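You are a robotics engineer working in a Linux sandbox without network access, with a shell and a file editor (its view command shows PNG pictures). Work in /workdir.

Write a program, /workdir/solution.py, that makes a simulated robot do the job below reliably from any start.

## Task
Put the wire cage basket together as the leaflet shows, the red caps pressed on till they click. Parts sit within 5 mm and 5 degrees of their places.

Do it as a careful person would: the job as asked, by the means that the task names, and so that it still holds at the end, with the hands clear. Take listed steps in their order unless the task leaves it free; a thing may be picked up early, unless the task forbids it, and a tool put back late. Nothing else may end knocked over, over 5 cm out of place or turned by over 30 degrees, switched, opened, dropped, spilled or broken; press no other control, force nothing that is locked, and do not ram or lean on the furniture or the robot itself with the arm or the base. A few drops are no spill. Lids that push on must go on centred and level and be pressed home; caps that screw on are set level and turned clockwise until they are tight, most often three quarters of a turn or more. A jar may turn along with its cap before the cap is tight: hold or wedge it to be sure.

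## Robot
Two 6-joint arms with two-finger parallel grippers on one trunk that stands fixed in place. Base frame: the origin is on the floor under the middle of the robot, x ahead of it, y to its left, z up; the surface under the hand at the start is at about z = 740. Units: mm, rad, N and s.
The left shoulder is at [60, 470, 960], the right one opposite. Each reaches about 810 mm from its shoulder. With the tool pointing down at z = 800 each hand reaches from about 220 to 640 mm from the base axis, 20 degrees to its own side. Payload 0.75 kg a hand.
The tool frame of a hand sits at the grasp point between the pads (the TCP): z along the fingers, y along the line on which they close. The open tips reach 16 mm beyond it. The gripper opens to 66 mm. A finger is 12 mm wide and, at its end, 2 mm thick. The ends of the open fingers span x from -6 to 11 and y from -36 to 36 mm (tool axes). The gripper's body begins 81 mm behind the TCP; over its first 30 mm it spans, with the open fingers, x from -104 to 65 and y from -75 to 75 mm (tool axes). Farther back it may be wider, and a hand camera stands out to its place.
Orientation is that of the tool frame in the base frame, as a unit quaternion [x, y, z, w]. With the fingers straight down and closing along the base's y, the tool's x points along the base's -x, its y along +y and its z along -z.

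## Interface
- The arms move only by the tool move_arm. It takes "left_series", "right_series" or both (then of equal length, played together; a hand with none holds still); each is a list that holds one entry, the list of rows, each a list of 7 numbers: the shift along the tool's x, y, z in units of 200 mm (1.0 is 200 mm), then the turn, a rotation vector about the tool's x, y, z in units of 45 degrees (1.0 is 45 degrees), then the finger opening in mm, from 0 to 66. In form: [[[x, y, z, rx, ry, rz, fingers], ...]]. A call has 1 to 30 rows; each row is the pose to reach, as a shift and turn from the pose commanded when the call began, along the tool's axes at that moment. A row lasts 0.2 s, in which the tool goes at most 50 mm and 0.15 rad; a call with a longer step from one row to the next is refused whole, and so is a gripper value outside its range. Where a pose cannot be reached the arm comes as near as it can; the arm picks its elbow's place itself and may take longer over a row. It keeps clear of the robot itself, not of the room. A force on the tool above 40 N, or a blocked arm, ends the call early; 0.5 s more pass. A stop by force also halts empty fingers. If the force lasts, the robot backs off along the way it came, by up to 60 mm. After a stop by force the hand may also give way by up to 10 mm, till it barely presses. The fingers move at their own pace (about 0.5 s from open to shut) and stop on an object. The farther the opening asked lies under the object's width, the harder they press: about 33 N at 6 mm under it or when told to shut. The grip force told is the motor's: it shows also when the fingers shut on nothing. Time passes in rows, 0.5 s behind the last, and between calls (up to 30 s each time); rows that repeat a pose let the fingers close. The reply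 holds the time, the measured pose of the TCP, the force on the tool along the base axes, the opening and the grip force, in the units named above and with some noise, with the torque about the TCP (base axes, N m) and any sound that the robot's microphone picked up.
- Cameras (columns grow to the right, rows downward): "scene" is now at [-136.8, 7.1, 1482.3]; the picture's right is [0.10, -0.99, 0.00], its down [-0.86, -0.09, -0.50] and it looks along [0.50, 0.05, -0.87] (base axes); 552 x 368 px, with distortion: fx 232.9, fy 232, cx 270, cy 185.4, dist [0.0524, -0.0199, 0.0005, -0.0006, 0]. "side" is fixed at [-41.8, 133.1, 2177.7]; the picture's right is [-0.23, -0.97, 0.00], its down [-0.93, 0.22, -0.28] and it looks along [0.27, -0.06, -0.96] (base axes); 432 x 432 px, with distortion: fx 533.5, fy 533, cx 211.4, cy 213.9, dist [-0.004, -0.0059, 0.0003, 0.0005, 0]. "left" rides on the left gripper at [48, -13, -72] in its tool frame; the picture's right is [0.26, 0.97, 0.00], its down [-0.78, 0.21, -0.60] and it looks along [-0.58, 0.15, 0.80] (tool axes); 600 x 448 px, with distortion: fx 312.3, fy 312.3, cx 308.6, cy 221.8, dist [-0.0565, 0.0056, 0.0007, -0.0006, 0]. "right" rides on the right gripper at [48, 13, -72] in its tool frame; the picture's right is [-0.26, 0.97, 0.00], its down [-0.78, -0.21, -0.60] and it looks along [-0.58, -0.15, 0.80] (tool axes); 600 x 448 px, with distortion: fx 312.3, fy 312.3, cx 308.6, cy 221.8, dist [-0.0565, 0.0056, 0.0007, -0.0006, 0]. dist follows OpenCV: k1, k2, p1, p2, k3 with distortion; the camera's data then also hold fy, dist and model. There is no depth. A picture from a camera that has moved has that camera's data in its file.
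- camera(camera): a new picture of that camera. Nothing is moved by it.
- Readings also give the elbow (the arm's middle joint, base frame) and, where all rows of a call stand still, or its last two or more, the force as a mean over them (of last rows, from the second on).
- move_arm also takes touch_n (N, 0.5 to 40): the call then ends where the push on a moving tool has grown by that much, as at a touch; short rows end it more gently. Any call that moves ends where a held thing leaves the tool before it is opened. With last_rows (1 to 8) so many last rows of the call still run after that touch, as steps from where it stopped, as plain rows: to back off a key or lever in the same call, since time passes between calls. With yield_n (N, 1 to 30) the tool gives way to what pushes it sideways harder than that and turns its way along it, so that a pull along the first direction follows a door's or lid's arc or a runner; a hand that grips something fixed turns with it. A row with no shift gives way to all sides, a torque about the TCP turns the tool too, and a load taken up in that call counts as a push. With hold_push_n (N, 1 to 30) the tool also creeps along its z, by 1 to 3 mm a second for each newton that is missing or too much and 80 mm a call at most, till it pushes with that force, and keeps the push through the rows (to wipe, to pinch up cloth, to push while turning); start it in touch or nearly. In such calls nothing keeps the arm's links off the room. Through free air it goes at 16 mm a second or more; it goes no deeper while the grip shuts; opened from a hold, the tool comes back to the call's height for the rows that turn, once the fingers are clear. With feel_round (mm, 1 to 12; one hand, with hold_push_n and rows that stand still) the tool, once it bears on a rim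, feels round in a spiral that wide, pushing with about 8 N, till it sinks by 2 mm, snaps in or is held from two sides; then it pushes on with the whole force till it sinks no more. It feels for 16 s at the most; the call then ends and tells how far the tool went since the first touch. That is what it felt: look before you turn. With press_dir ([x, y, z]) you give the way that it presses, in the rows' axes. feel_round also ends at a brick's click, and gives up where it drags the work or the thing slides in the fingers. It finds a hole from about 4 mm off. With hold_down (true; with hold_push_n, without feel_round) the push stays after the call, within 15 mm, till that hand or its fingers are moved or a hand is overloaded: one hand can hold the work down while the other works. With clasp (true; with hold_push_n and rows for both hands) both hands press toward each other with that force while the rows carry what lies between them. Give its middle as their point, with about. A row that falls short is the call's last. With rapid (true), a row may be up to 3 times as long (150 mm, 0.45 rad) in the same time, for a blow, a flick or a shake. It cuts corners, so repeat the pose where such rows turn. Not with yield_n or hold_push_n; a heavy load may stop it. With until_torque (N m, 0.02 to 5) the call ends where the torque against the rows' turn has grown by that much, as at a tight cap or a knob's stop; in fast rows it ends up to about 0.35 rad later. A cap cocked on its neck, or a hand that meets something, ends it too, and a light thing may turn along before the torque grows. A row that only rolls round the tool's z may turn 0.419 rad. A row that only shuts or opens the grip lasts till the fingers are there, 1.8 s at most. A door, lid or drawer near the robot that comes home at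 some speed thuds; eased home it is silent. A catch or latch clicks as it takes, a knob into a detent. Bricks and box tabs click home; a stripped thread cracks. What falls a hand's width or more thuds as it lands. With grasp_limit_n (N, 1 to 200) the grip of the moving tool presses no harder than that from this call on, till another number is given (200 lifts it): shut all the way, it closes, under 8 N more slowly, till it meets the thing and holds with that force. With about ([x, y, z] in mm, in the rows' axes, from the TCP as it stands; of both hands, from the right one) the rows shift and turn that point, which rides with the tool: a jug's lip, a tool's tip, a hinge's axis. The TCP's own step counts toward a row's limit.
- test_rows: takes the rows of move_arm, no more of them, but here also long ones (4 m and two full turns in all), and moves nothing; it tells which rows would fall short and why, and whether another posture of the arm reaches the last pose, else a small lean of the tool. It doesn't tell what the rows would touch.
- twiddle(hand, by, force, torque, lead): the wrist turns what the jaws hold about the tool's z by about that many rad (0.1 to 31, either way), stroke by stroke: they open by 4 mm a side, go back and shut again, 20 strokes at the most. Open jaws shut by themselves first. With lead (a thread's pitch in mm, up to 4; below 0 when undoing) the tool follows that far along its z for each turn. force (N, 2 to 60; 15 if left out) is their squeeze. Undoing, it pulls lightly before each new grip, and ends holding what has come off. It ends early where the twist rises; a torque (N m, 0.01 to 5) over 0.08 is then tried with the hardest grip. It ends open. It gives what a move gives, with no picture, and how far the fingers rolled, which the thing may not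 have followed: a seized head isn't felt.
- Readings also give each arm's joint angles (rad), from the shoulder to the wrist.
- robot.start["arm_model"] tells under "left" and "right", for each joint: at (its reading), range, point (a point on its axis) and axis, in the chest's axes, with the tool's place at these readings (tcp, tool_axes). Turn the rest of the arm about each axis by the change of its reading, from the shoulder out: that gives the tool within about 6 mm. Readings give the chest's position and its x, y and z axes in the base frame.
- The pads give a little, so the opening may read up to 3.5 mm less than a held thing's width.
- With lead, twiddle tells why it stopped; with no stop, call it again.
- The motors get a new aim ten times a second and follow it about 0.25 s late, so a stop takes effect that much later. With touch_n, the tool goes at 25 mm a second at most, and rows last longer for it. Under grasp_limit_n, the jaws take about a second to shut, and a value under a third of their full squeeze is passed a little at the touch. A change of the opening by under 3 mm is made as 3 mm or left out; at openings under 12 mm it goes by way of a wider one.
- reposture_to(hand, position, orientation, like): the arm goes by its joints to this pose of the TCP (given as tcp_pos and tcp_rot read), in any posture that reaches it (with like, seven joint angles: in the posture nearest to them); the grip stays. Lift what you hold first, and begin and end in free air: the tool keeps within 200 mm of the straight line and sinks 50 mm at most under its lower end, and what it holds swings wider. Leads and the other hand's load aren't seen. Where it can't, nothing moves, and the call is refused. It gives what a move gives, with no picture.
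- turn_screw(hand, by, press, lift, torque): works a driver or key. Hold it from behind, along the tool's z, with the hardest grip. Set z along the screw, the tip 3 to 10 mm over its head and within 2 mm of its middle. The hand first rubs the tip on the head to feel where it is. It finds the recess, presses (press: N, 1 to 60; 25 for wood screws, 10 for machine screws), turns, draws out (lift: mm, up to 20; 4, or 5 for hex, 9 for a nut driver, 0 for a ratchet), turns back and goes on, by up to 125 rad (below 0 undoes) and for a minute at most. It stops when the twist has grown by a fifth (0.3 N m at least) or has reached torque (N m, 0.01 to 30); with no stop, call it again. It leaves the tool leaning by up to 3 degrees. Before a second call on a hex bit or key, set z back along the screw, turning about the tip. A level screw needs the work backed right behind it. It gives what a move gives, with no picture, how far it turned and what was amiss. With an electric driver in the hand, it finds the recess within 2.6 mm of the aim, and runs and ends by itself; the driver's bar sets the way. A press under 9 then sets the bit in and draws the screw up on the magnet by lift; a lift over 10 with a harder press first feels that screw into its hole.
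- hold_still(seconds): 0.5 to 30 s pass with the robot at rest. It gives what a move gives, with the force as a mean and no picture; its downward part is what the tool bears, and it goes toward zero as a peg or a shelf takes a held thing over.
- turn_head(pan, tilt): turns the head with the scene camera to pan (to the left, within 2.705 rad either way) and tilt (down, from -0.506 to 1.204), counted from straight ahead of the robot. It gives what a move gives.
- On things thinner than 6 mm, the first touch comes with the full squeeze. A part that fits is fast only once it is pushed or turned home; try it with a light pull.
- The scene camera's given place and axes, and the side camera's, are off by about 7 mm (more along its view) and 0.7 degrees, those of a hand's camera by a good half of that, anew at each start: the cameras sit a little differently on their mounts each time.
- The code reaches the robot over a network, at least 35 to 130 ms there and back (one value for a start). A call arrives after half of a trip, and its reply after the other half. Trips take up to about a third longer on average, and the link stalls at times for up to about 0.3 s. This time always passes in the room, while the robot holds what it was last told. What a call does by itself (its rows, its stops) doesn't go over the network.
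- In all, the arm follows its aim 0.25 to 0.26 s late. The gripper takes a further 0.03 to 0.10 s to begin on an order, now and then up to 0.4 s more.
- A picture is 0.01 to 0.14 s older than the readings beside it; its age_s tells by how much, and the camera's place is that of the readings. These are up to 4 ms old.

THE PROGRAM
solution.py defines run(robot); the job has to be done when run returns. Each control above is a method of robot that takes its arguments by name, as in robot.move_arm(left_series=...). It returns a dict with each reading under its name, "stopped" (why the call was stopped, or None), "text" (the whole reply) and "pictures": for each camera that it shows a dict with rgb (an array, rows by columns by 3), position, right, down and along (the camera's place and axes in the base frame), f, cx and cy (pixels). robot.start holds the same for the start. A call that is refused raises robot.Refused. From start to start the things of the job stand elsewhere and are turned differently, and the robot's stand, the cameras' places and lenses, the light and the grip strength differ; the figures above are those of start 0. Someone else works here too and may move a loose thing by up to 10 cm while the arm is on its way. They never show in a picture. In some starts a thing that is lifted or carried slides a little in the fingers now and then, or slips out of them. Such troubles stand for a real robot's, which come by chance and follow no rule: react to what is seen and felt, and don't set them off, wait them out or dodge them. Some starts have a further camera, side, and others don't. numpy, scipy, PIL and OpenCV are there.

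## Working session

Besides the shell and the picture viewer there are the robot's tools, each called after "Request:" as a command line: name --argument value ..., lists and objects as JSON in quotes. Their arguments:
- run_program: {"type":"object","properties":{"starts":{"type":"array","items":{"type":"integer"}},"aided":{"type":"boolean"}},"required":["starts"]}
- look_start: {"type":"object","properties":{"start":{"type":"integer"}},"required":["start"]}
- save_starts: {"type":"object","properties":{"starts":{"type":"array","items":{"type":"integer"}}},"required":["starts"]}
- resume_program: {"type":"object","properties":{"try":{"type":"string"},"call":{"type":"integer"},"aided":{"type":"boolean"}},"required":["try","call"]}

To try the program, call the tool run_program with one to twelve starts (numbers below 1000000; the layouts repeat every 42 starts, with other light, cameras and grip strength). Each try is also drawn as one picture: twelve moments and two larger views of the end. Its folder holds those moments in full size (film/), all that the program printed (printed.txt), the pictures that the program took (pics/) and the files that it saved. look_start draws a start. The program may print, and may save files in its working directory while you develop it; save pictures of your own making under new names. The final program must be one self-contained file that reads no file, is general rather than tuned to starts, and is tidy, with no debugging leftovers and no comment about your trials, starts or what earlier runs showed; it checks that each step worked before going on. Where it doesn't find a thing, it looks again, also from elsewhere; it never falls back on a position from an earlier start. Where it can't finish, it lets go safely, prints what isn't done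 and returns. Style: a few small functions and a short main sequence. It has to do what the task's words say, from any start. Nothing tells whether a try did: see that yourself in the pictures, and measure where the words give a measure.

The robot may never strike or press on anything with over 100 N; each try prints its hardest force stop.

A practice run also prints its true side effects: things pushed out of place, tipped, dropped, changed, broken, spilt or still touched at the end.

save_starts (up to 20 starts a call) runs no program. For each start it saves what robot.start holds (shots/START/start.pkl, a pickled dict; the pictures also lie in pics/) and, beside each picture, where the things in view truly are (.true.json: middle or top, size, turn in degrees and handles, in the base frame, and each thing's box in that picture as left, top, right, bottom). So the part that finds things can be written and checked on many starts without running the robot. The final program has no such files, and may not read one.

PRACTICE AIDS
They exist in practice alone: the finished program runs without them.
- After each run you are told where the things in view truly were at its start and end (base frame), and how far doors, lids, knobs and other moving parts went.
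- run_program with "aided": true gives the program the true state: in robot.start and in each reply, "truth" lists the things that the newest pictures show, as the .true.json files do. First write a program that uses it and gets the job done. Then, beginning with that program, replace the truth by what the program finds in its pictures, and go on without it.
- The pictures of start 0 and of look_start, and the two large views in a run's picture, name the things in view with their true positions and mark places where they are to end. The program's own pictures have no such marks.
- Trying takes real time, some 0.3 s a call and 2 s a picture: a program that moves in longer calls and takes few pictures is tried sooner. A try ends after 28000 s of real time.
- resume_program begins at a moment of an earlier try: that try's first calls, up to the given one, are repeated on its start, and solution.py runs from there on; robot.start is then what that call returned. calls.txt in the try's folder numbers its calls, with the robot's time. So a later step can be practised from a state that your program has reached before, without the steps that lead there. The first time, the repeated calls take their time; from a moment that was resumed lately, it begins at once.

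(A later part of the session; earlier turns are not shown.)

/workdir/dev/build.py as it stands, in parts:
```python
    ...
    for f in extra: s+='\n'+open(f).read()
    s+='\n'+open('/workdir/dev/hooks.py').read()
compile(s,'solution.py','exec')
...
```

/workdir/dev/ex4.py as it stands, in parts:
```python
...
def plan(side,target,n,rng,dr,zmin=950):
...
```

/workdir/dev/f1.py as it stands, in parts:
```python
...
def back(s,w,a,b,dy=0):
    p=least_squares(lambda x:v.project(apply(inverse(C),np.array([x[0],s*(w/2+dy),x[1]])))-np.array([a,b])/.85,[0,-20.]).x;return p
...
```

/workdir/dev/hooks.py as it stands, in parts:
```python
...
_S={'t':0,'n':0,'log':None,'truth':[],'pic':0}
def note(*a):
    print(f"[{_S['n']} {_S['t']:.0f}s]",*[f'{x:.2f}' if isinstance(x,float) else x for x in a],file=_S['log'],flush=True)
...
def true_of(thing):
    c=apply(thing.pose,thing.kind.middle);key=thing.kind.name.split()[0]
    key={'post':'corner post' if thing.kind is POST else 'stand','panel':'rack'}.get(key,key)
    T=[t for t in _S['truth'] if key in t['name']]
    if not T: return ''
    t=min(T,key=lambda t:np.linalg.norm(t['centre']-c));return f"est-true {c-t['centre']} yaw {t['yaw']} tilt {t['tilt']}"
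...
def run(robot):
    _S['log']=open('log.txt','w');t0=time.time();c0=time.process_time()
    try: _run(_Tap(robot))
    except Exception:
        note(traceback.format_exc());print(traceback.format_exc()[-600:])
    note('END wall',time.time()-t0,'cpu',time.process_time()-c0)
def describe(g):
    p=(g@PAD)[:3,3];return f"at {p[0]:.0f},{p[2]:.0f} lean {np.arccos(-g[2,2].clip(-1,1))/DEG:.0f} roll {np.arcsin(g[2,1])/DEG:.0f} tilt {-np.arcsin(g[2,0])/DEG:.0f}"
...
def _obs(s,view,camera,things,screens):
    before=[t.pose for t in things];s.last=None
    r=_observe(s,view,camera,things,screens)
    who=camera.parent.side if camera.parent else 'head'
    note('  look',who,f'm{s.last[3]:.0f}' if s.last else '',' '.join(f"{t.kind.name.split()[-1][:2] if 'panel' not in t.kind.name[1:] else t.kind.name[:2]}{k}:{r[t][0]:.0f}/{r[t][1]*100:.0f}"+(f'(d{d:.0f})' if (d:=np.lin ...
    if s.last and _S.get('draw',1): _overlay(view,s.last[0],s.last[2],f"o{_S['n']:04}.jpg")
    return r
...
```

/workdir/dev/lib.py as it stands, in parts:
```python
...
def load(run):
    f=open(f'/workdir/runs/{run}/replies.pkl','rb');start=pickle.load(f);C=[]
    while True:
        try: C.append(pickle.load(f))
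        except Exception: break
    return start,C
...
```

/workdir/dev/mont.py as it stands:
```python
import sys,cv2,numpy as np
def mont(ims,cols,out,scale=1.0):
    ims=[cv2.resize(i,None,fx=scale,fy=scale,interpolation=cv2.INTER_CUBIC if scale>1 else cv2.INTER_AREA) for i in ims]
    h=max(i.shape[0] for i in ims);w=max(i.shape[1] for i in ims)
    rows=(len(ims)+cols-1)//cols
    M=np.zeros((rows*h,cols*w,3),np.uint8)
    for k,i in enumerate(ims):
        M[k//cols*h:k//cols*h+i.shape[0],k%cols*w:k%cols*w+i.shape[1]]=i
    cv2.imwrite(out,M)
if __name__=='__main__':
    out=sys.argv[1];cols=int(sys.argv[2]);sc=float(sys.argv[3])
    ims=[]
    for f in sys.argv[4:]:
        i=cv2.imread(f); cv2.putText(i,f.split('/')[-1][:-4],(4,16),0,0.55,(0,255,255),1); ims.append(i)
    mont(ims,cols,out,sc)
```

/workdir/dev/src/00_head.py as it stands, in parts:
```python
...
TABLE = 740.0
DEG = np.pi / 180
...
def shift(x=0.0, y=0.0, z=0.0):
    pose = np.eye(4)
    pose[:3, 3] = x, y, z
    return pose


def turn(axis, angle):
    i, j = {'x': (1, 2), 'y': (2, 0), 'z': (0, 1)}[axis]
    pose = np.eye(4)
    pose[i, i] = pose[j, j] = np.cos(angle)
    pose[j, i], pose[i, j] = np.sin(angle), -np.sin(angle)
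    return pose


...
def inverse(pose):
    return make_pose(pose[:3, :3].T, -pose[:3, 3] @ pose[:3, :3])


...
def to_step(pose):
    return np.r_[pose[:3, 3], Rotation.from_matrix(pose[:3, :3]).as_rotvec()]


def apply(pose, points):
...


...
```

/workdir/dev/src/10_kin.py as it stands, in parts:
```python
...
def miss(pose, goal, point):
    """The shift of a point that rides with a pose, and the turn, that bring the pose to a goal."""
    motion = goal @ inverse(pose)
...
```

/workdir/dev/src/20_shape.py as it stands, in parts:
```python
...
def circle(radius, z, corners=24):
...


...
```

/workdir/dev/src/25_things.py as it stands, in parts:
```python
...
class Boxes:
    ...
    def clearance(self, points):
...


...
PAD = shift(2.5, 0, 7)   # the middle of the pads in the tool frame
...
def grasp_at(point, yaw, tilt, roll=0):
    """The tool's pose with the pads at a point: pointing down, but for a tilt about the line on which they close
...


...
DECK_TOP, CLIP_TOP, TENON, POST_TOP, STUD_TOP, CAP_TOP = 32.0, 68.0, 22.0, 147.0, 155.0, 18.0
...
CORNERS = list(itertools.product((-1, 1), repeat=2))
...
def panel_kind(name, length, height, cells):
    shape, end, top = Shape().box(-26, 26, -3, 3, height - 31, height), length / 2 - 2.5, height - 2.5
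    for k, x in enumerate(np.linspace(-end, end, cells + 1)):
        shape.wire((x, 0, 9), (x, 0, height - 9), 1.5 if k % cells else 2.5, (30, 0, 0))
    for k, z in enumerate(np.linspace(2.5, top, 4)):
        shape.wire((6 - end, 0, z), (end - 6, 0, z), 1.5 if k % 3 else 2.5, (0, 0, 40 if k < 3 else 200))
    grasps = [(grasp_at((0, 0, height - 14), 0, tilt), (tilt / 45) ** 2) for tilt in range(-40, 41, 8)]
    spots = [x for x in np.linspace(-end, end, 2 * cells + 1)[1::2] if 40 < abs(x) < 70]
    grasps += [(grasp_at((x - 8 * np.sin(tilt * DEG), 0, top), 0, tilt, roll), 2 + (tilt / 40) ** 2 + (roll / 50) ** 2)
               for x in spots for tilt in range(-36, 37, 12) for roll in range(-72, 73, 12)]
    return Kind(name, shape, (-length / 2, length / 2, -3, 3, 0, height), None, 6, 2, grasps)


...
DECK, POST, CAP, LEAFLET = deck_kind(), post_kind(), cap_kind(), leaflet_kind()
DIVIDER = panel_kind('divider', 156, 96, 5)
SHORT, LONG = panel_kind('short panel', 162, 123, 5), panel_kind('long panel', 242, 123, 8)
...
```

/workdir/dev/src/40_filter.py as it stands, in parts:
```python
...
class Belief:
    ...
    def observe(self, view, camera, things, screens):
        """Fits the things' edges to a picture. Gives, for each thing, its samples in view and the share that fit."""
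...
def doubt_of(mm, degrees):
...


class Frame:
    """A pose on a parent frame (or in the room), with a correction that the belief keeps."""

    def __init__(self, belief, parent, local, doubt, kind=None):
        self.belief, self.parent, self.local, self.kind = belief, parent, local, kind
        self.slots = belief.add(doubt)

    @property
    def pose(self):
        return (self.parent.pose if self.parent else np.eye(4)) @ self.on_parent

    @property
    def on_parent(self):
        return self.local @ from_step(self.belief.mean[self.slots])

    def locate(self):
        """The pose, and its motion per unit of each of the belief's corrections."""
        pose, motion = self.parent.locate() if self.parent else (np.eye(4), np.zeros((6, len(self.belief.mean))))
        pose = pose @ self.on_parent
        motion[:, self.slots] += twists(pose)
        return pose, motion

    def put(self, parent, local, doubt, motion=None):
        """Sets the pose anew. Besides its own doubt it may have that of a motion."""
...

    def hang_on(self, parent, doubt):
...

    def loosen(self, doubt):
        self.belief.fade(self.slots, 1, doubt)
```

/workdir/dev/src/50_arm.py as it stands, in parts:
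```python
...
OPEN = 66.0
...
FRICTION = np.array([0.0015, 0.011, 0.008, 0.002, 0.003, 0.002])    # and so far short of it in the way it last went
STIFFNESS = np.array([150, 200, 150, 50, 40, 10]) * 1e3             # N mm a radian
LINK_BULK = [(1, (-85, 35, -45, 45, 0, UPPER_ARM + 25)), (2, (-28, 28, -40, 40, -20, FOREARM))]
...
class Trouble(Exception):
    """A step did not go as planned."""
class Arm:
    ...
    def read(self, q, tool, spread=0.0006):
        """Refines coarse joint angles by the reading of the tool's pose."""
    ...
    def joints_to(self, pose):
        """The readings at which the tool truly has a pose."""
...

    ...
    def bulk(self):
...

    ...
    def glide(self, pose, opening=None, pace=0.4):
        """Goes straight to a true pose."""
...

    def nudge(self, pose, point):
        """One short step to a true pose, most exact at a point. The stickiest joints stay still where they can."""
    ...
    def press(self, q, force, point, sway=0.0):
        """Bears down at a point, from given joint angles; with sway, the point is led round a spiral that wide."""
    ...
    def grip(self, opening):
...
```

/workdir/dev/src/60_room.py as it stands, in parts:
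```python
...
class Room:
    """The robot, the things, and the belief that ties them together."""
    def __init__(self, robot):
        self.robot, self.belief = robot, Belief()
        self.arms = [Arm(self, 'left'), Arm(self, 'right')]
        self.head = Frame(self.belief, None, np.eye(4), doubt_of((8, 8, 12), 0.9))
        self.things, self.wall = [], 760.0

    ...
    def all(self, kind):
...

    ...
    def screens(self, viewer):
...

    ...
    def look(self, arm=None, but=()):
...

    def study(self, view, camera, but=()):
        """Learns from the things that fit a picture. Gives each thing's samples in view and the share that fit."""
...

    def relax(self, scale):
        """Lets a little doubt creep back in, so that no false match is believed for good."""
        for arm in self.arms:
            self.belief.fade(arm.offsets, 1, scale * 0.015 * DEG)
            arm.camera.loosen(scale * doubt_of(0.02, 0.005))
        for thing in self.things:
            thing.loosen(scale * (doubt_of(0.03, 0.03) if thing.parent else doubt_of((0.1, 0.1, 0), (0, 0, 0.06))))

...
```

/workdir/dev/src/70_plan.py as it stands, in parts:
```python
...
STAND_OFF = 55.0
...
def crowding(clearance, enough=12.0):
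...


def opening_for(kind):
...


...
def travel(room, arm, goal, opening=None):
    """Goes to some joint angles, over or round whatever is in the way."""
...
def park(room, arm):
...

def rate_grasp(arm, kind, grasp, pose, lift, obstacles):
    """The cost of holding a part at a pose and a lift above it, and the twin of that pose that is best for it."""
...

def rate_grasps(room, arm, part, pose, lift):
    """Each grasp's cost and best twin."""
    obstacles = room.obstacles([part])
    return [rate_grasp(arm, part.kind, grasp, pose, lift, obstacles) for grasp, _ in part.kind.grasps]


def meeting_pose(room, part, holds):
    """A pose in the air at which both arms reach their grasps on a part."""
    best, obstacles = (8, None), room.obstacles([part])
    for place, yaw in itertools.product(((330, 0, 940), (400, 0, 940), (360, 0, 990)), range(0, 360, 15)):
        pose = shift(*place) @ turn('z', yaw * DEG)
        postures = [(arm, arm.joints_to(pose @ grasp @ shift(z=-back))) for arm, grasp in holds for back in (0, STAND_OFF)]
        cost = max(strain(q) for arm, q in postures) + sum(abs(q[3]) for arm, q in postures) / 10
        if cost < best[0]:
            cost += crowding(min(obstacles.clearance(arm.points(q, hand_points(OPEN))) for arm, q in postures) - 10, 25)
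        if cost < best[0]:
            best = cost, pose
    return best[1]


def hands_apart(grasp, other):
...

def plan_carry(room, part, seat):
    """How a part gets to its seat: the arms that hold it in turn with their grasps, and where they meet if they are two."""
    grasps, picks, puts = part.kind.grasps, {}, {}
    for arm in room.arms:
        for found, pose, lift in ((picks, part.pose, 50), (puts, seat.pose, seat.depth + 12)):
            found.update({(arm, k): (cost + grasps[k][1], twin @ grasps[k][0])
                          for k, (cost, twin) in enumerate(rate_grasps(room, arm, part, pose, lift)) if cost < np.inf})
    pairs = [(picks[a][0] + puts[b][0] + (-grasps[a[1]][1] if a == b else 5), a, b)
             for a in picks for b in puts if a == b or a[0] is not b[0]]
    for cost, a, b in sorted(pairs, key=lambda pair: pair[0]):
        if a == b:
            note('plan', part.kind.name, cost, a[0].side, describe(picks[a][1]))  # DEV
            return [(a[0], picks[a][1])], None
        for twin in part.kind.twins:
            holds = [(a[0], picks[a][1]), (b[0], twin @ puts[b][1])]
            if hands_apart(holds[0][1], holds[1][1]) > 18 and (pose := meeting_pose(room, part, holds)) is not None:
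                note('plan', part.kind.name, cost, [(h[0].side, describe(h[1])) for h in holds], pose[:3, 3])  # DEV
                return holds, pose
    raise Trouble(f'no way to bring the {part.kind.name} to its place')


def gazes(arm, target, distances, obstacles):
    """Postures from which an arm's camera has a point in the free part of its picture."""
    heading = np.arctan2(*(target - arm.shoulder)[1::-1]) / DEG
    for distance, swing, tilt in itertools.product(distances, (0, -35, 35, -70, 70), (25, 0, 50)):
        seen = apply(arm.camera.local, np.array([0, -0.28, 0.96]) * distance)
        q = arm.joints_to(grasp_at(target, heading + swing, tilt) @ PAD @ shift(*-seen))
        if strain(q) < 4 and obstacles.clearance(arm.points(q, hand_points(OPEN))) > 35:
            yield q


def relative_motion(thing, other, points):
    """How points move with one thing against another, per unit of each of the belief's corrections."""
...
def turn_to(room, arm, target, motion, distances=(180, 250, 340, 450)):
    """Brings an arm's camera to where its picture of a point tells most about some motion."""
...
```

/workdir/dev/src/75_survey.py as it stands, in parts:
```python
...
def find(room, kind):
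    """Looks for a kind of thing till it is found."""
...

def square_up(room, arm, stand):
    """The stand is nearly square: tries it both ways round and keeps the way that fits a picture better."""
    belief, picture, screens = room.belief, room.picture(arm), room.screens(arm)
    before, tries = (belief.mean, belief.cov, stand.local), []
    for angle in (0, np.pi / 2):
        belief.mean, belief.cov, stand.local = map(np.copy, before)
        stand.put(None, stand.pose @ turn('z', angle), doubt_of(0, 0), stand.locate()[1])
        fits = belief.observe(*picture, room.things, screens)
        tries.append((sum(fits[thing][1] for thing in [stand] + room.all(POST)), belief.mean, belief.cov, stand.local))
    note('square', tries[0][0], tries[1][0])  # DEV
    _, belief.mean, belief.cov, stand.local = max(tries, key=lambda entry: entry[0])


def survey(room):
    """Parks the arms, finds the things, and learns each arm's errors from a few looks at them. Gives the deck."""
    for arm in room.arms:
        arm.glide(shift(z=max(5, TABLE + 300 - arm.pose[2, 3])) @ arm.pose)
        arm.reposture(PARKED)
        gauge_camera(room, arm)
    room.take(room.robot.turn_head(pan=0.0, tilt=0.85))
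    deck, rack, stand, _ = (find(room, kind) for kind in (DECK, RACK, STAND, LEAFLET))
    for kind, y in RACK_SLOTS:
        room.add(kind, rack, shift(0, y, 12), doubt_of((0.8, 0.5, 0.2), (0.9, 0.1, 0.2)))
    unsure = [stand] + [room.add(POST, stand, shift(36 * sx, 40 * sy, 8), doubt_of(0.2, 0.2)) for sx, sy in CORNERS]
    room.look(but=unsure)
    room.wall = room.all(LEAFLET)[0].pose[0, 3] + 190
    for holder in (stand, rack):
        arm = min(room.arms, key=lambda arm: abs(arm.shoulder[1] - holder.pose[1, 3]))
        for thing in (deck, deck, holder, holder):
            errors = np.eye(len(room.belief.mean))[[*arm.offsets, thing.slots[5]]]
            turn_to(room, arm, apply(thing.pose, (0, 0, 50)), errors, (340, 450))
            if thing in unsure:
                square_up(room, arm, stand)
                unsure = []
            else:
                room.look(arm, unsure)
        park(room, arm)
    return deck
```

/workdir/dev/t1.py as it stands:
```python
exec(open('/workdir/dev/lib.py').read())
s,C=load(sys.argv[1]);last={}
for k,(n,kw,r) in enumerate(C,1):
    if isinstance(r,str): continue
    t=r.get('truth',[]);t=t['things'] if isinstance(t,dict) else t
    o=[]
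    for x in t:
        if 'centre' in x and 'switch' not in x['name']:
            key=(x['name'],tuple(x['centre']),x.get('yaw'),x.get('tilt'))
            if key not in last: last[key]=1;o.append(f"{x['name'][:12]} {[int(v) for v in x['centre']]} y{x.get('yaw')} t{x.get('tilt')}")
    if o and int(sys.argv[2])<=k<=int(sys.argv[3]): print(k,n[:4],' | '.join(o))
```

```bash
cd /workdir; for s in 1 20 3; do echo == $s; grep -E "est-true|mean force" runs/014_start$s/log.txt | tr -s ' ' | sed 's/est-true//' | awk 'NR<10||NR%3==0'; done
```

```text
== 1
[46 81s] out  [ 0.2 -0.8 -1.2] yaw -95.0 tilt 2 est yaw -94.59 tilt 0.36 2.10
[47 83s] up  [ 0.5 -0.7 -0.4] yaw -94.0 tilt 2 est yaw -94.34 tilt 0.64 2.10
left_mean force: [1.56, -0.07, -3.3]
right_mean force: [0.69, -0.07, 0.23]
[48 94s] still  [-0.5 -0.7 -2.4] yaw -95.0 tilt 2 est yaw -94.34 tilt 0.64 2.10
[50 105s] pace 0.3  [ 0.2 0.3 -1.2] yaw -5.0 tilt 2 est yaw -4.09 tilt 0.88 2.00
[52 116s] pace 0.3  [ 1.5 -1.7 -0.3] yaw -95.0 tilt 3 est yaw -94.03 tilt 1.31 2.00
[54 128s] pace 0.3  [ 1.7 0.4 -0.7] yaw -5.0 tilt 3 est yaw -3.92 tilt 1.18 2.00
[56 139s] pace 0.3  [ 2.4 -3.1 -0. ] yaw -95.0 tilt 4 est yaw -94.00 tilt 1.07 2.00
[62 162s] pace 0.5  [2.4 2.2 0.7] yaw -6.0 tilt 4 est yaw -4.01 tilt 1.09 2.00
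[66 179s] pace 0.8  [ 3.1 -4.5 1. ] yaw -96.0 tilt 5 est yaw -93.96 tilt 1.02 2.00
[69 193s] pace 0.8  [3.9 1.5 1.3] yaw -7.0 tilt 5 est yaw -4.19 tilt 1.14 1.90
[72 206s] pace 1  [ 2.1 -5.5 2.2] yaw -97.0 tilt 6 est yaw -94.07 tilt 1.09 1.90
== 20
[47 83s] out  [-4.4 -0. 1.3] yaw -90.0 tilt 2 est yaw -89.14 tilt 0.79 4.00
[48 86s] up  [-4.5 -1.1 1.3] yaw -90.0 tilt 2 est yaw -89.02 tilt 0.86 4.00
left_mean force: [1.52, -0.32, -3.4]
right_mean force: [0.55, -0.03, 0.27]
[49 96s] still  [-4.5 -0.1 -0.7] yaw -90.0 tilt 2 est yaw -89.02 tilt 0.86 4.00
[51 107s] pace 0.3  [ 4.8 10. 7.1] yaw -4.0 tilt 9 est yaw 1.24 tilt 0.83 4.00
[53 118s] pace 0.3  [ 4. -7.4 7. ] yaw -94.0 tilt 10 est yaw -88.66 tilt 1.20 4.00
[55 129s] pace 0.3  [ 4.9 10.7 6.3] yaw -4.0 tilt 10 est yaw 1.24 tilt 0.96 4.00
[57 140s] pace 0.3  [ 3.7 -7.8 7.2] yaw -94.0 tilt 10 est yaw -88.69 tilt 1.14 4.00
[63 162s] pace 0.5  [ 5.4 11.3 7.3] yaw -5.0 tilt 10 est yaw 1.05 tilt 0.97 4.00
[67 179s] pace 0.8  [ 4. -7.8 7.5] yaw -94.0 tilt 10 est yaw -88.72 tilt 1.19 4.00
[70 193s] pace 0.8  [ 5.8 10.6 7.7] yaw -5.0 tilt 10 est yaw 1.23 tilt 1.00 4.00
[73 205s] pace 1  [ 4.9 -8.6 7.5] yaw -95.0 tilt 10 est yaw -88.84 tilt 0.98 4.00
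== 3
[46 84s] out  [-3.1 -0.5 -0.7] yaw -99.0 tilt 2 est yaw -98.60 tilt 0.58 2.10
[47 87s] up  [-3.7 -0.4 -0.7] yaw -99.0 tilt 2 est yaw -98.52 tilt 0.80 2.10
left_mean force: [1.07, -0.5, -3.21]
right_mean force: [0.63, -0.04, 0.33]
[48 97s] still  [-4.7 -0.4 -2.7] yaw -99.0 tilt 2 est yaw -98.52 tilt 0.80 2.10
[50 108s] pace 0.3  [-0.5 0.4 -1.5] yaw -9.0 tilt 2 est yaw -8.36 tilt 1.03 2.10
[52 120s] pace 0.3  [-2.3 -1.1 -0.5] yaw -99.0 tilt 3 est yaw -98.29 tilt 0.96 2.10
[54 130s] pace 0.3  [-0. 0.6 -0.4] yaw -9.0 tilt 3 est yaw -8.31 tilt 0.66 2.10
[56 142s] pace 0.3  [-1.8 -2.4 0.3] yaw -99.0 tilt 3 est yaw -98.35 tilt 0.93 2.10
[62 164s] pace 0.5  [ 0.9 1.5 -0.7] yaw -10.0 tilt 4 est yaw -8.16 tilt 1.00 2.10
[66 181s] pace 0.8  [-1.8 -2.7 1.4] yaw -100.0 tilt 4 est yaw -98.02 tilt 0.87 2.10
[69 195s] pace 0.8  [2.4 1.6 1. ] yaw -10.0 tilt 4 est yaw -8.34 tilt 0.70 2.10
[72 208s] pace 1  [-2.4 -3.2 1.3] yaw -101.0 tilt 5 est yaw -98.16 tilt 1.14 2.10
```

```bash
cd /workdir; grep -E "plan|entered|placed|!!|tight" runs/013_start20/log.txt | tr -s ' ' | cut -c1-170; grep -E "^\[(32[2-9]|33[0-6]|19[0-5]) .*(lower|press)" runs/013_start1/log.txt | tr -s ' '; python3 - <<'E'
exec(open('/workdir/dev/lib.py').read())
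s,C=load('013_start20');n,kw,r=C[-1];print(r['text'][:300],r['stopped'],np.array(kw['left_series'][0])*200)
E
python3 dev/t1.py 013_start20 30 300 | grep stand | cut -c1-250
```

```text
[37 64s] plan post 0.00 right at -0,125 lean 20 roll 0 tilt 20
[50 83s] tight route right -7.42
[72 117s] entered True [-0.2 -0.8 1. -0.1 -0. 0.1] est-true [-4.9 0.9 0.5] yaw 91.0 tilt 0
[78 126s] placed [-0.5 0.1 -0. 0.6 0.2 0. ] est-true [-4.7 0.8 0.4] yaw 91.0 tilt 0
[81 135s] plan post 7.29 [('right', 'at 0,125 lean 30 roll 0 tilt 30'), ('left', 'at 0,80 lean 80 roll 0 tilt 80')] [330. 0. 940.]
[81 135s] tight route right -1.22
[131 218s] entered True [ 0.5 -0.5 0.1 -0.2 -0.2 0.1] est-true [-5.5 1.8 -0.3] yaw -179.0 tilt 0
[137 226s] placed [ 1.6 -1.9 -0.8 -0.3 0. -0.9] est-true [-4.2 3.1 -0.2] yaw -179.0 tilt 0
[140 236s] plan post 0.00 right at 0,125 lean 20 roll 0 tilt 20
[173 279s] entered True [-0. 0.7 0.7 0.5 0.4 -0.1] est-true [-4.5 0.6 0.1] yaw 1.0 tilt 1
[179 288s] placed [-0.8 0.4 0.2 0.2 0.2 0. ] est-true [-4.5 0.6 0.6] yaw 1.0 tilt 0
[183 300s] plan post 0.05 right at 0,125 lean 30 roll 0 tilt 30
[183 300s] tight route right -0.78
[219 348s] entered True [-0.3 0.6 0.8 0.2 0.3 0. ] est-true [-5.1 0.6 0.4] yaw -89.0 tilt 0
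[225 356s] placed [-0.1 0.5 1.4 -0.3 -0.2 -0. ] est-true [-5.7 0. 2. ] yaw -89.0 tilt 0
[228 367s] plan divider 2.65 left at 64,94 lean 27 roll 12 tilt -23
[266 419s] entered False [ 1. -0. -1.2 -0.1 -0.4 -0.1] est-true [-5. 1.5 -1.1] yaw -180.0 tilt 1
[190 297s] lower [ 0.4 1. 10.9 0.2 0.2 0.1] [ 2.2 7.4 8.1 -8.4 -3.9 5.1]
[191 298s] lower [ 0.8 0.8 0.6 0.2 -0. 0.1] [ 2. 8.4 5. -4.9 3.6 3.9]
[193 300s] press 2 [ 0.8 0.8 0.6 0.3 0. -0.1] [-1.02, -1.5, 7.87] [0.15, 0.0, -0.06] [ 0.6 1.6 -8.3 3.7 1.9 2.8]
[194 302s] press 5 [ 1.1 0.8 0.3 0.2 -0.2 -0.1] [2.08, 3.38, 11.46] [0.25, 0.02, 0.04] [ 0.5 -9.9 -12.3 24.7 5.3 -13.1]
[195 304s] press 0 [ 0.1 1.1 0.7 0.3 0. -0.1] [-0.31, 0.29, 2.01] [0.18, 0.0, -0.08] [ 0.4 16.9 10.8 0.9 -1.7 -1. ]
[322 497s] lower [ -0.7 1.1 126.6 0.1 -0.1 0.1] [-3.3 4.5 9.3 0.4 -5.7 -6.2]
[323 498s] lower [ 1.1 -0.7 121.9 -0.5 -0.7 0.1] [-3.2 5.5 9.6 -1.2 -2.9 -7.1]
[324 499s] lower [ 1.6 -1.1 113.5 -0.4 -0.6 -0.1] [-3. 35.9 -1.2 -1.6 7. -1. ]
[325 501s] lower [ 0.6 -0.9 98.1 -0. -0.2 -0. ] [-0.9 29.4 0.5 -3.7 5.7 1.6]
[326 502s] lower [ 0.9 -1. 83.5 0.2 0.1 -0.3] [ 1.3 0.5 13.1 -5.1 -3.6 7.2]
[327 504s] lower [-0.4 -1.3 70. -0.2 -0.1 0.2] [ 1.8 6. 0.2 -2.2 9.7 1.7]
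[328 505s] lower [-0.3 -0.3 56.1 -0.2 -0.1 0.1] [ 0.8 7.6 -3.8 1.6 13.1 0.3]
[329 507s] lower [ 0.1 -0.3 40.4 -0.1 -0.1 0. ] [-0.8 8.9 -1.4 1.1 10.4 0.3]
[330 508s] lower [-0.8 0.2 25.1 0. 0.2 -0.2] [-1.2 7.7 0.6 0.6 5.4 2.5]
[331 509s] lower [0.2 0.4 9.9 0.1 0.1 0.1] [-2.1 7. 2.2 0.9 4.8 -1.7]
[332 511s] lower [-0.7 1. -0.4 -0.1 -0.2 0.1] [-2.5 8.7 8.6 0. 2. -5.3]
[334 512s] press 2 [-0.5 1.1 -0.7 0. -0.2 0. ] [2.17, -1.74, 7.85] [-0.03, -0.03, 0.02] [-1.5 3.6 -1.4 2.6 -3.4 -2.1]
[335 514s] press 5 [-0.4 0.5 -0.6 -0. -0.2 -0. ] [-0.04, 0.58, 9.12] [-0.16, -0.3, -0.01] [-0.6 -4.6 -6.3 4.2 -5.9 -0.5]
[336 516s] press 0 [-0. 0.6 -0.4 0. -0.3 0.1] [-0.71, -0.06, -1.57] [0.07, 0.11, 0.04] [-0.4 18.3 10.8 -0.7 1.3 -0.8]
time: 425.2
left_tcp_pos: [387.2, -72.3, 878.0]
left_tcp_rot: [0.967, 0.026, 0.224, 0.121]
left_contact_force: [-1.1, 3.0, 7.1]
left_wrist_torque: [0.0, -0.19, -0.05]
left_grip_width: 4.0
left_grip_force: 26.3
left_joint angles: [1.122, 0.822, 0.0, 0.979, -0.379, 0.953, -1.805]
left_elbow: [172.9, 2 None [[ -2.   -1.5   2.3   1.4  -0.8   0.1   0. ]
 [ -5.9  -4.7   6.9   4.3  -2.5   0.3   0. ]
 [ -8.3  -6.6   9.7   6.   -3.5   0.4   0. ]
 [ -9.5  -7.5  11.1   6.9  -4.    0.4   0. ]
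 [ -9.1  -7.9  11.2   7.2  -4.    0.3   0. ]
 [ -9.6  -8.1  11.1   7.6  -4.3   0.3   0. ]
 [-10.3  -7.8  10.9   7.6  -4.5   0.5   0. ]
 [-10.6  -7.1  10.8   6.8  -4.4   0.7   0. ]
 [ -9.9  -6.5  10.9   6.   -3.9   0.8   0. ]
 [ -8.8  -6.7  11.2   5.7  -3.4   0.6   0. ]
 [ -8.   -7.6  11.4   6.4  -3.4   0.2   0. ]
 [ -8.3  -8.6  11.4   7.6  -3.9   0.    0. ]
 [ -9.6  -8.8  11.1   8.4  -4.6   0.1   0. ]
 [-11.   -8.   10.7   8.1  -4.9   0.5   0. ]
 [-11.3  -6.8  10.6   6.8  -4.6   0.9   0. ]
 [-10.2  -5.9  10.8   5.5  -3.8   0.9   0. ]
 [ -8.5  -6.3  11.2   5.2  -3.1   0.6   0. ]
 [ -7.4  -7.7  11.6   6.2  -3.1   0.1   0. ]
 [ -7.9  -9.   11.5   7.9  -3.9  -0.1   0. ]
 [ -9.7  -9.3  11.1   8.9  -4.8   0.    0. ]
 [-11.4  -8.2  10.6   8.4  -5.2   0.5   0. ]
 [-11.8  -6.5  10.4   6.8  -4.7   1.    0. ]
 [-10.4  -5.5  10.7   5.1  -3.7   1.1   0. ]
 [ -8.2  -6.   11.2   4.8  -2.9   0.7   0. ]
 [ -6.9  -7.7  11.7   6.1  -2.9   0.1   0. ]
 [ -9.5  -7.5  11.1   6.9  -4.    0.4   0. ]
 [ -9.5  -7.5  11.1   6.9  -4.    0.4   0. ]]
47 move corner post [488, -285, 825] y-93.0 t0 | corner post [409, -280, 842] y-93.0 t1 | post stand [446, -318, 755] y-93.0 t0
149 move corner post [487, -285, 830] y-93.0 t0 | corner post [483, -357, 825] y-93.0 t0 | post stand [446, -319, 755] y-93.0 t0
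150 move corner post [488, -285, 841] y-93.0 t0 | post stand [445, -319, 755] y-93.0 t0
191 move corner post [482, -357, 830] y-93.0 t0 | post stand [445, -319, 755] y-94.0 t0
192 move corner post [482, -358, 841] y-93.0 t0 | post stand [444, -319, 755] y-94.0 t0
```

```bash
cd /workdir/dev; python3 - <<'E'
p='src/25_things.py';s=open(p).read()
s=s.replace("""    spots = [x for""","""    grasps += [(grasp_at((-17, 0, height - 11), 0, tilt), 0.5 + (tilt / 45) ** 2) for tilt in range(24, 73, 8)]
    spots = [x for""")
open(p,'w').write(s)

p='src/50_arm.py';s=open(p).read()
s=s.replace("np.array([150, 200, 150, 50, 40, 10]) * 1e3 ","np.array([190, 255, 190, 64, 51, 13]) * 1e3 ")
open(p,'w').write(s)

p='src/60_room.py';s=open(p).read()
s=s.replace('''    def relax(self''','''    def choose(self, picture, frame, guesses):
        """Moves a frame by the one of some guesses (a motion and its doubt) that fits a picture clearly best."""
        belief, riders = self.belief, [thing for thing in self.things if thing.rides_on(frame)]
        before, best = (belief.mean, belief.cov, frame.local), (-np.inf, None)
        for number, (motion, doubt) in enumerate(guesses):
            belief.mean, belief.cov, frame.local = map(np.copy, before)
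            frame.move(motion, doubt)
            state = belief.mean.copy(), belief.cov, frame.local
            fits = belief.observe(*picture, self.things, self.screens(picture[1].parent))
            score = sum(seen * (share - 0.25) for seen, share in map(fits.get, riders)) - belief.surprise / 10
            score += (number == 0) * (2 + 0.15 * abs(score))
            best = max(best, (score, state, number), key=lambda entry: entry[0])
        belief.mean, belief.cov, frame.local = best[1]
        if best[2]: note('chose', best[2], 'for', riders[0].kind.name)  # DEV

    def relax(self''')
open(p,'w').write(s)

p='src/40_filter.py';s=open(p).read()
s=s.replace('''    def loosen(self''','''    def move(self, motion, doubt):
        """Moves on from the present pose, which stays as doubtful as it was."""
        own = self.locate()[1] - (self.parent.locate()[1] if self.parent else 0)
        self.put(self.parent, self.on_parent @ motion, doubt, own)

    def rides_on(self, frame):
        return self is frame or isinstance(self.parent, Frame) and self.parent.rides_on(frame)

    def loosen(self''')
open(p,'w').write(s)

p='src/70_plan.py';s=open(p).read()
a=s.index("def rate_grasps");b=s.index("def meeting_pose")
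s=s[:a]+'''def rate_grasps(room, part, pose, lift, among=None):
    """For each arm and grasp number with which a part can be held at a pose: the cost and the grasp."""
    obstacles, found = room.obstacles([part]), {}
    for arm, number in among or itertools.product(room.arms, range(len(part.kind.grasps))):
        grasp, price = part.kind.grasps[number]
        cost, twin = rate_grasp(arm, part.kind, grasp, pose, lift, obstacles)
        if twin is not None:
            found[arm, number] = cost + price, twin @ grasp
    return found


'''+s[b:]
a=s.index("def plan_carry");b=s.index("def gazes")
s=s[:a]+'''def plan_meeting(room, part, giver, held, grasp):
    """The twin of a grasp with which the other arm can take a part over, and the part's pose for that; or None."""
    for twin in part.kind.twins:
        if hands_apart(held, twin @ grasp) > 12:
            pose = meeting_pose(room, part, [(giver, held), (room.other(giver), twin @ grasp)])
            if pose is not None:
                return twin @ grasp, pose


def plan_pick(room, part, puts):
    """The arm and the grasp to pick a part up with, given the grasps with which it can be put in place."""
    picks = rate_grasps(room, part, part.pose, 50)
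    pairs = [(picks[a][0] + puts[b][0] + (-part.kind.grasps[a[1]][1] if a == b else 5), a, b)
             for a in picks for b in puts if a == b or a[0] is not b[0] and part.kind is not CAP]
    for cost, a, b in sorted(pairs, key=lambda pair: pair[0])[:400]:
        if a == b or plan_meeting(room, part, a[0], picks[a][1], puts[b][1]):
            note('plan', part.kind.name, cost, a[0].side, describe(picks[a][1]), a != b)  # DEV
            return a[0], picks[a][1]
    if not picks:
        raise Trouble(f'the {part.kind.name} is out of reach')
    best = min(picks, key=lambda key: picks[key][0])
    note('plan any', part.kind.name, picks[best][0], best[0].side, describe(picks[best][1]))  # DEV
    return best[0], picks[best][1]


def plan_handover(room, giver, puts):
    """The grasp and the meeting pose for the other arm to take a load: best one with which it can place it."""
    taker, grasps = room.other(giver), giver.load.kind.grasps
    for number in sorted(range(len(grasps)), key=lambda k: puts.get((taker, k), [50 + grasps[k][1]])[0]):
        if plan := plan_meeting(room, giver.load, giver, giver.grasp, grasps[number][0]):
            note('plan handover', taker.side, describe(plan[0]), (taker, number) in puts, plan[1][:3, 3])  # DEV
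            return plan
    raise Trouble(f'the hands cannot pass the {giver.load.kind.name} on')


def plan_relay(room, arm, puts):
    """A free spot on the table for a cap, from which some arm can bring it to its place."""
    obstacles, best = room.obstacles([arm.load]), (np.inf, None)
    handy = sorted(puts, key=lambda key: puts[key][0])[:3]
    for x, y in itertools.product(room.front + np.array([10, 35, 70, 120]), range(-280, 281, 40)):
        cost, twin = rate_grasp(arm, CAP, arm.grasp, shift(x, y, TABLE), 30, obstacles)
        cost += crowding(obstacles.clearance(circle(35, 10, 12) + [x, y, TABLE]) - 8, 2)
        if cost < best[0]:
            picks = rate_grasps(room, arm.load, shift(x, y, TABLE), 50, handy)
            cost += min((picks[key][0] + puts[key][0] for key in picks), default=np.inf)
        if cost < best[0]:
            best = cost, shift(x, y, TABLE) @ twin
    if best[1] is None:
        raise Trouble('no free spot on the table for a cap')
    note('plan relay', best[0], best[1][:3, 3])  # DEV
    return best[1]


'''+s[b:]
open(p,'w').write(s)

p='src/50_arm.py';s=open(p).read()
s=s.replace('''    def locate(self):
        frames, motion''','''    @property
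    def grasp(self):
        """The tool's pose in the frame of its load."""
        return inverse(self.load.pose) @ self.pose

    def locate(self):
        frames, motion''')
open(p,'w').write(s)

p='src/75_survey.py';s=open(p).read()
a=s.index("def square_up");b=s.index("def survey")
s=s[:a]+s[b:]
s=s.replace('''            if thing in unsure:
                square_up(room, arm, stand)
                unsure = []
            else:
                room.look(arm, unsure)
''','''            picture = room.picture(arm)
            if thing in unsure:   # the stand is nearly square: try it both ways round
                room.choose(picture, stand, [(turn('z', angle), doubt_of(0, 0)) for angle in (0, np.pi / 2)], 0)
                unsure = []
            room.study(*picture, unsure)
''')
s=s.replace('''    room.wall = ''','''    room.front = min(apply(thing.pose, thing.kind.points)[:, 0].min() for thing in room.things)
    room.wall = ''')
open(p,'w').write(s)
p='src/60_room.py';s=open(p).read()
s=s.replace("def choose(self, picture, frame, guesses):","def choose(self, picture, frame, guesses, favour=1):").replace("(number == 0) * (2","(number == 0) * favour * (2").replace('that fits a picture clearly best."""','that fits a picture best; the first is favoured."""')
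s=s.replace("self.things, self.wall = [], 760.0","self.things, self.front, self.wall = [], 300.0, 760.0")
open(p,'w').write(s)

p='hooks.py';s=open(p).read()
s=s.replace("    who=camera","    if _S.get('quiet'): return r\n    who=camera")
s+='''_choose=Room.choose
def _ch(*a,**k):
    _S['quiet']=1
    try: return _choose(*a,**k)
    finally: _S['quiet']=0
Room.choose=_ch
'''
open(p,'w').write(s)
E
cat > src/80_skills.py <<'E'


# ---------------------------------------------------------------- handling the parts

class Seat:
    """A part's place on a base, which it enters from a depth above."""

    def __init__(self, kind, base, local, depth):
        self.kind, self.base, self.local, self.depth = kind, base, local, depth

    @property
    def pose(self):
        return self.base.pose @ self.local

    def offset(self, part):
        """The shift and turn of a part from the seat."""
        steps = [to_step(inverse(self.pose) @ part.pose @ twin) for twin in self.kind.twins]
        return min(steps, key=lambda step: np.linalg.norm(step[3:]))


def ways_to_move(frame):
    """Guesses at how a thing may have been pushed along the table, or may have slid and swung between the pads."""
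    if not frame.parent:
        return [(np.eye(4), scale * doubt_of((1, 1, 0), (0, 0, 0.6))) for scale in (0.3, 7)]
    swings = [(turn('y', angle * DEG), doubt_of((4, 0.1, 5), (1.5, 5, 0.5))) for angle in range(-56, 57, 14)]
    return [(np.eye(4), doubt_of((0.7, 0.05, 0.7), (0.4, 1, 0.2)))] + swings


def sight(room, arm, *things):
    """Makes sure of some things by a picture, allowing that they may have moved."""
    picture = room.picture(arm)
    for frame in things:
        while isinstance(frame.parent, Frame):
            frame = frame.parent
        room.choose(picture, frame, ways_to_move(frame))
    fits = room.study(*picture)
    for thing in things:
        if fits[thing][0] > 10 and fits[thing][1] < 0.3:
            raise Trouble(f'the {thing.kind.name} is not where it should be')


def settle(arm, goal, point, mm=1.0):
    """Nudges the tool till a point that rides with it is in place."""
    for _ in range(6):
        place = apply(arm.pose, point)
        if np.all(abs(miss(arm.pose, goal, place)) < doubt_of((mm, mm, 2), (1, 1, 0.5))):
            break
        arm.nudge(goal, place)


def check_hold(arm):
    if not -4.5 < arm.width - arm.load.kind.width < 3 or arm.width < 1:
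        raise Trouble(f'the {arm.side} hand does not hold the {arm.load.kind.name}')


def carry(room, arm, pose):
    travel(room, arm, arm.joints_to(pose @ arm.grasp))
    check_hold(arm)


def take_hold(room, arm, part, grasp):
    """Brings the fingers round a part, looking on the way, and shuts them."""
    planned = part.pose @ grasp
    travel(room, arm, arm.joints_to(planned @ shift(z=-STAND_OFF)), OPEN)
    sight(room, arm, part)
    if np.any(abs(to_step(inverse(planned) @ part.pose @ grasp)) > doubt_of(12, 8)):
        raise Trouble(f'the {part.kind.name} has moved')
    arm.glide(part.pose @ grasp @ shift(z=-30), opening_for(part.kind))
    sight(room, arm, part)
    arm.glide(part.pose @ grasp)
    settle(arm, part.pose @ grasp, PAD[:3, 3])
    arm.grip(0)
    note('gripped', arm.width, true_of(part))  # DEV
    held = inverse(arm.pose) @ part.pose
    arm.pads.put(arm, PAD, doubt_of((1, 0.5, 1), (1.5, 2, 1.5)))
    part.put(arm.pads, inverse(PAD) @ shift(y=-(held @ grasp @ PAD)[1, 3]) @ held, doubt_of(0.1, 0.05))
    arm.load = part
    check_hold(arm)


def let_go(arm):
    """Opens the fingers and draws them back."""
    part, arm.load = arm.load, None
    arm.grip(opening_for(part.kind))
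    arm.glide(arm.pose @ shift(z=-STAND_OFF))


def pick_up(room, part, puts):
    """Takes a part and draws it straight up out of its holder."""
    arm, grasp = plan_pick(room, part, puts)
    park(room, room.other(arm))
    in_holder = part.parent is not None
    take_hold(room, arm, part, grasp)
    rest = arm.pose
    for z in (8, 18, 28) * in_holder:
        arm.nudge(shift(z=z) @ rest, part.pose[:3, 3])
    arm.glide(shift(z=50) @ rest)
    check_hold(arm)
    room.look(arm)
    return arm


def lower(arm, pose, height, step):
    """Lowers the load in short steps to a height over a pose. Tells whether it got there."""
    stalls = 0
    while stalls < 3:
        before = arm.load.pose[2, 3] - pose[2, 3]
        if before < height + 2:
            return True
        arm.nudge(pose @ shift(z=max(height, before - step)) @ arm.grasp, arm.load.pose[:3, 3])
        note('  lower', to_step(inverse(pose) @ arm.load.pose) / doubt_of(1, 1), (arm.q - arm.aim) * 1000)  # DEV
        stalls = (stalls + 1) * (before - arm.load.pose[2, 3] + pose[2, 3] < 1.5)
    return False


def pass_on(room, giver, puts):
    """Gets a new grasp on a load: a cap by way of the table, any other part from hand to hand."""
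    part, taker = giver.load, room.other(giver)
    park(room, taker)
    if part.kind is CAP:
        spot = plan_relay(room, giver, puts)
        carry(room, giver, shift(z=25) @ spot)
        lower(giver, spot, 6, 12)
        lower(giver, spot, -1, 4)
        part.hang_on(None, doubt_of((1.5, 1.5, 1), 1))
        let_go(giver)
        return pick_up(room, part, puts)
    grasp, meeting = plan_handover(room, giver, puts)
    carry(room, giver, meeting)
    take_hold(room, taker, part, grasp)
    let_go(giver)
    park(room, giver)
    return taker


def approach(room, arm, seat):
    """The seat's twin at which an arm can place its load, or None."""
    return rate_grasp(arm, seat.kind, arm.grasp, seat.pose, seat.depth + 8, room.obstacles([arm.load]))[1]


def insert(room, arm, seat, twin):
    part, other = arm.load, room.other(arm)
    carry(room, arm, seat.pose @ twin @ shift(z=seat.depth + 20))
    feet = apply(part.pose, [(x, 0, 0) for x in part.kind.bulk[0, 0] * (part.kind is not CAP)])
    arm.pads.loosen(doubt_of((1, 0.1, 1), (0.7, 1.5, 0.4)))
    turn_to(room, other, part.pose[:3, 3], relative_motion(part, seat.base, feet)[[0, 1, 3, 4]])
    check_hold(arm)
    sight(room, other, part, seat.base)
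    room.look(arm)
    for height in (8, 4):
        settle(arm, seat.pose @ twin @ shift(z=seat.depth + height) @ arm.grasp, inverse(arm.grasp)[:3, 3], height / 5)
        room.look(other)
    motion = relative_motion(part, seat.base, feet)[[0, 1, 3, 4]]  # DEV
    note('hover', seat.offset(part) / doubt_of(1, 1), 'sd', np.sqrt(np.diag(motion @ room.belief.cov @ motion.T)), true_of(part))  # DEV
    entered = lower(arm, seat.pose @ twin, max(seat.depth - 12, 0), 5) and lower(arm, seat.pose @ twin, 0, 15)
    room.look(other)
    note('entered', entered, seat.offset(part) / doubt_of(1, 1), true_of(part))  # DEV
    q = arm.q
    for force in (2, 8, 14, 20, 26) if part.kind is CAP else (3,):
        r = arm.press(q, force, part.pose[:3, 3], 3 * (force < 4 and not entered))
        note('  press', force, seat.offset(part) / doubt_of(1, 1), r[arm.side + '_contact_force'], r[arm.side + '_wrist_torque'], true_of(part))  # DEV
        if 'click' in r['text']:
            break
    arm.press(arm.q, 0, part.pose[:3, 3])
    part.put(seat.base, seat.local @ twin, doubt_of((0.4, 0.4, 2), 0.7))
    let_go(arm)
    fits = room.look(other)
    note('placed', fits[part], seat.offset(part) / doubt_of(1, 1), true_of(part))  # DEV
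    park(room, other)
    park(room, arm)
E
cat > ex7.py <<'E'
def fill(room,seat):
    part=min([p for p in room.all(seat.kind) if not p.rides_on(room.all(DECK)[0])],key=lambda p:p.pose[0,3]-0.3*p.pose[1,3])
    puts=rate_grasps(room,part,seat.pose,seat.depth+12)
    if not puts: note('NO PUTS');return
    for attempt in range(3):
        try:
            arm=next((a for a in room.arms if a.load),None) or pick_up(room,part,puts)
            for _ in range(2):
                if approach(room,arm,seat) is None: arm=pass_on(room,arm,puts)
            insert(room,arm,seat,approach(room,arm,seat));room.look();return
        except Trouble as t:
            note('TROUBLE',t)
            if 'moved' not in str(t): raise
def run(robot):
    room=Room(robot);deck=survey(room);Q=turn('z',np.pi/2);room.look()
    note('deck',true_of(deck))
    far=lambda L:sorted(L,key=lambda s:-s.pose[0,3])
    seats=far([Seat(POST,deck,shift(128*a,88*b,10),22) for a,b in CORNERS])+[Seat(DIVIDER,deck,shift(0,0,32)@Q,36)]+far([Seat(SHORT,deck,shift(a,0,32)@Q,125) for a in (-128,128)])+far([Seat(LONG,deck,shift(0,a,32),125) for a in (-88,88)])
    for seat in seats: fill(room,seat)
    for _ in range(4): find(room,CAP)
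    room.look();room.front=min(room.front,*[c.pose[0,3]-10 for c in room.all(CAP)])
    for seat in far([Seat(CAP,p,shift(z=POST_TOP),8) for p in room.all(POST)]): fill(room,seat)
E
sed -i 's/print(traceback.format_exc()\[-600:\])/print(traceback.format_exc()[-100:])/' hooks.py; python3 build.py dev ex7.py
```

```text
1390 lines
```

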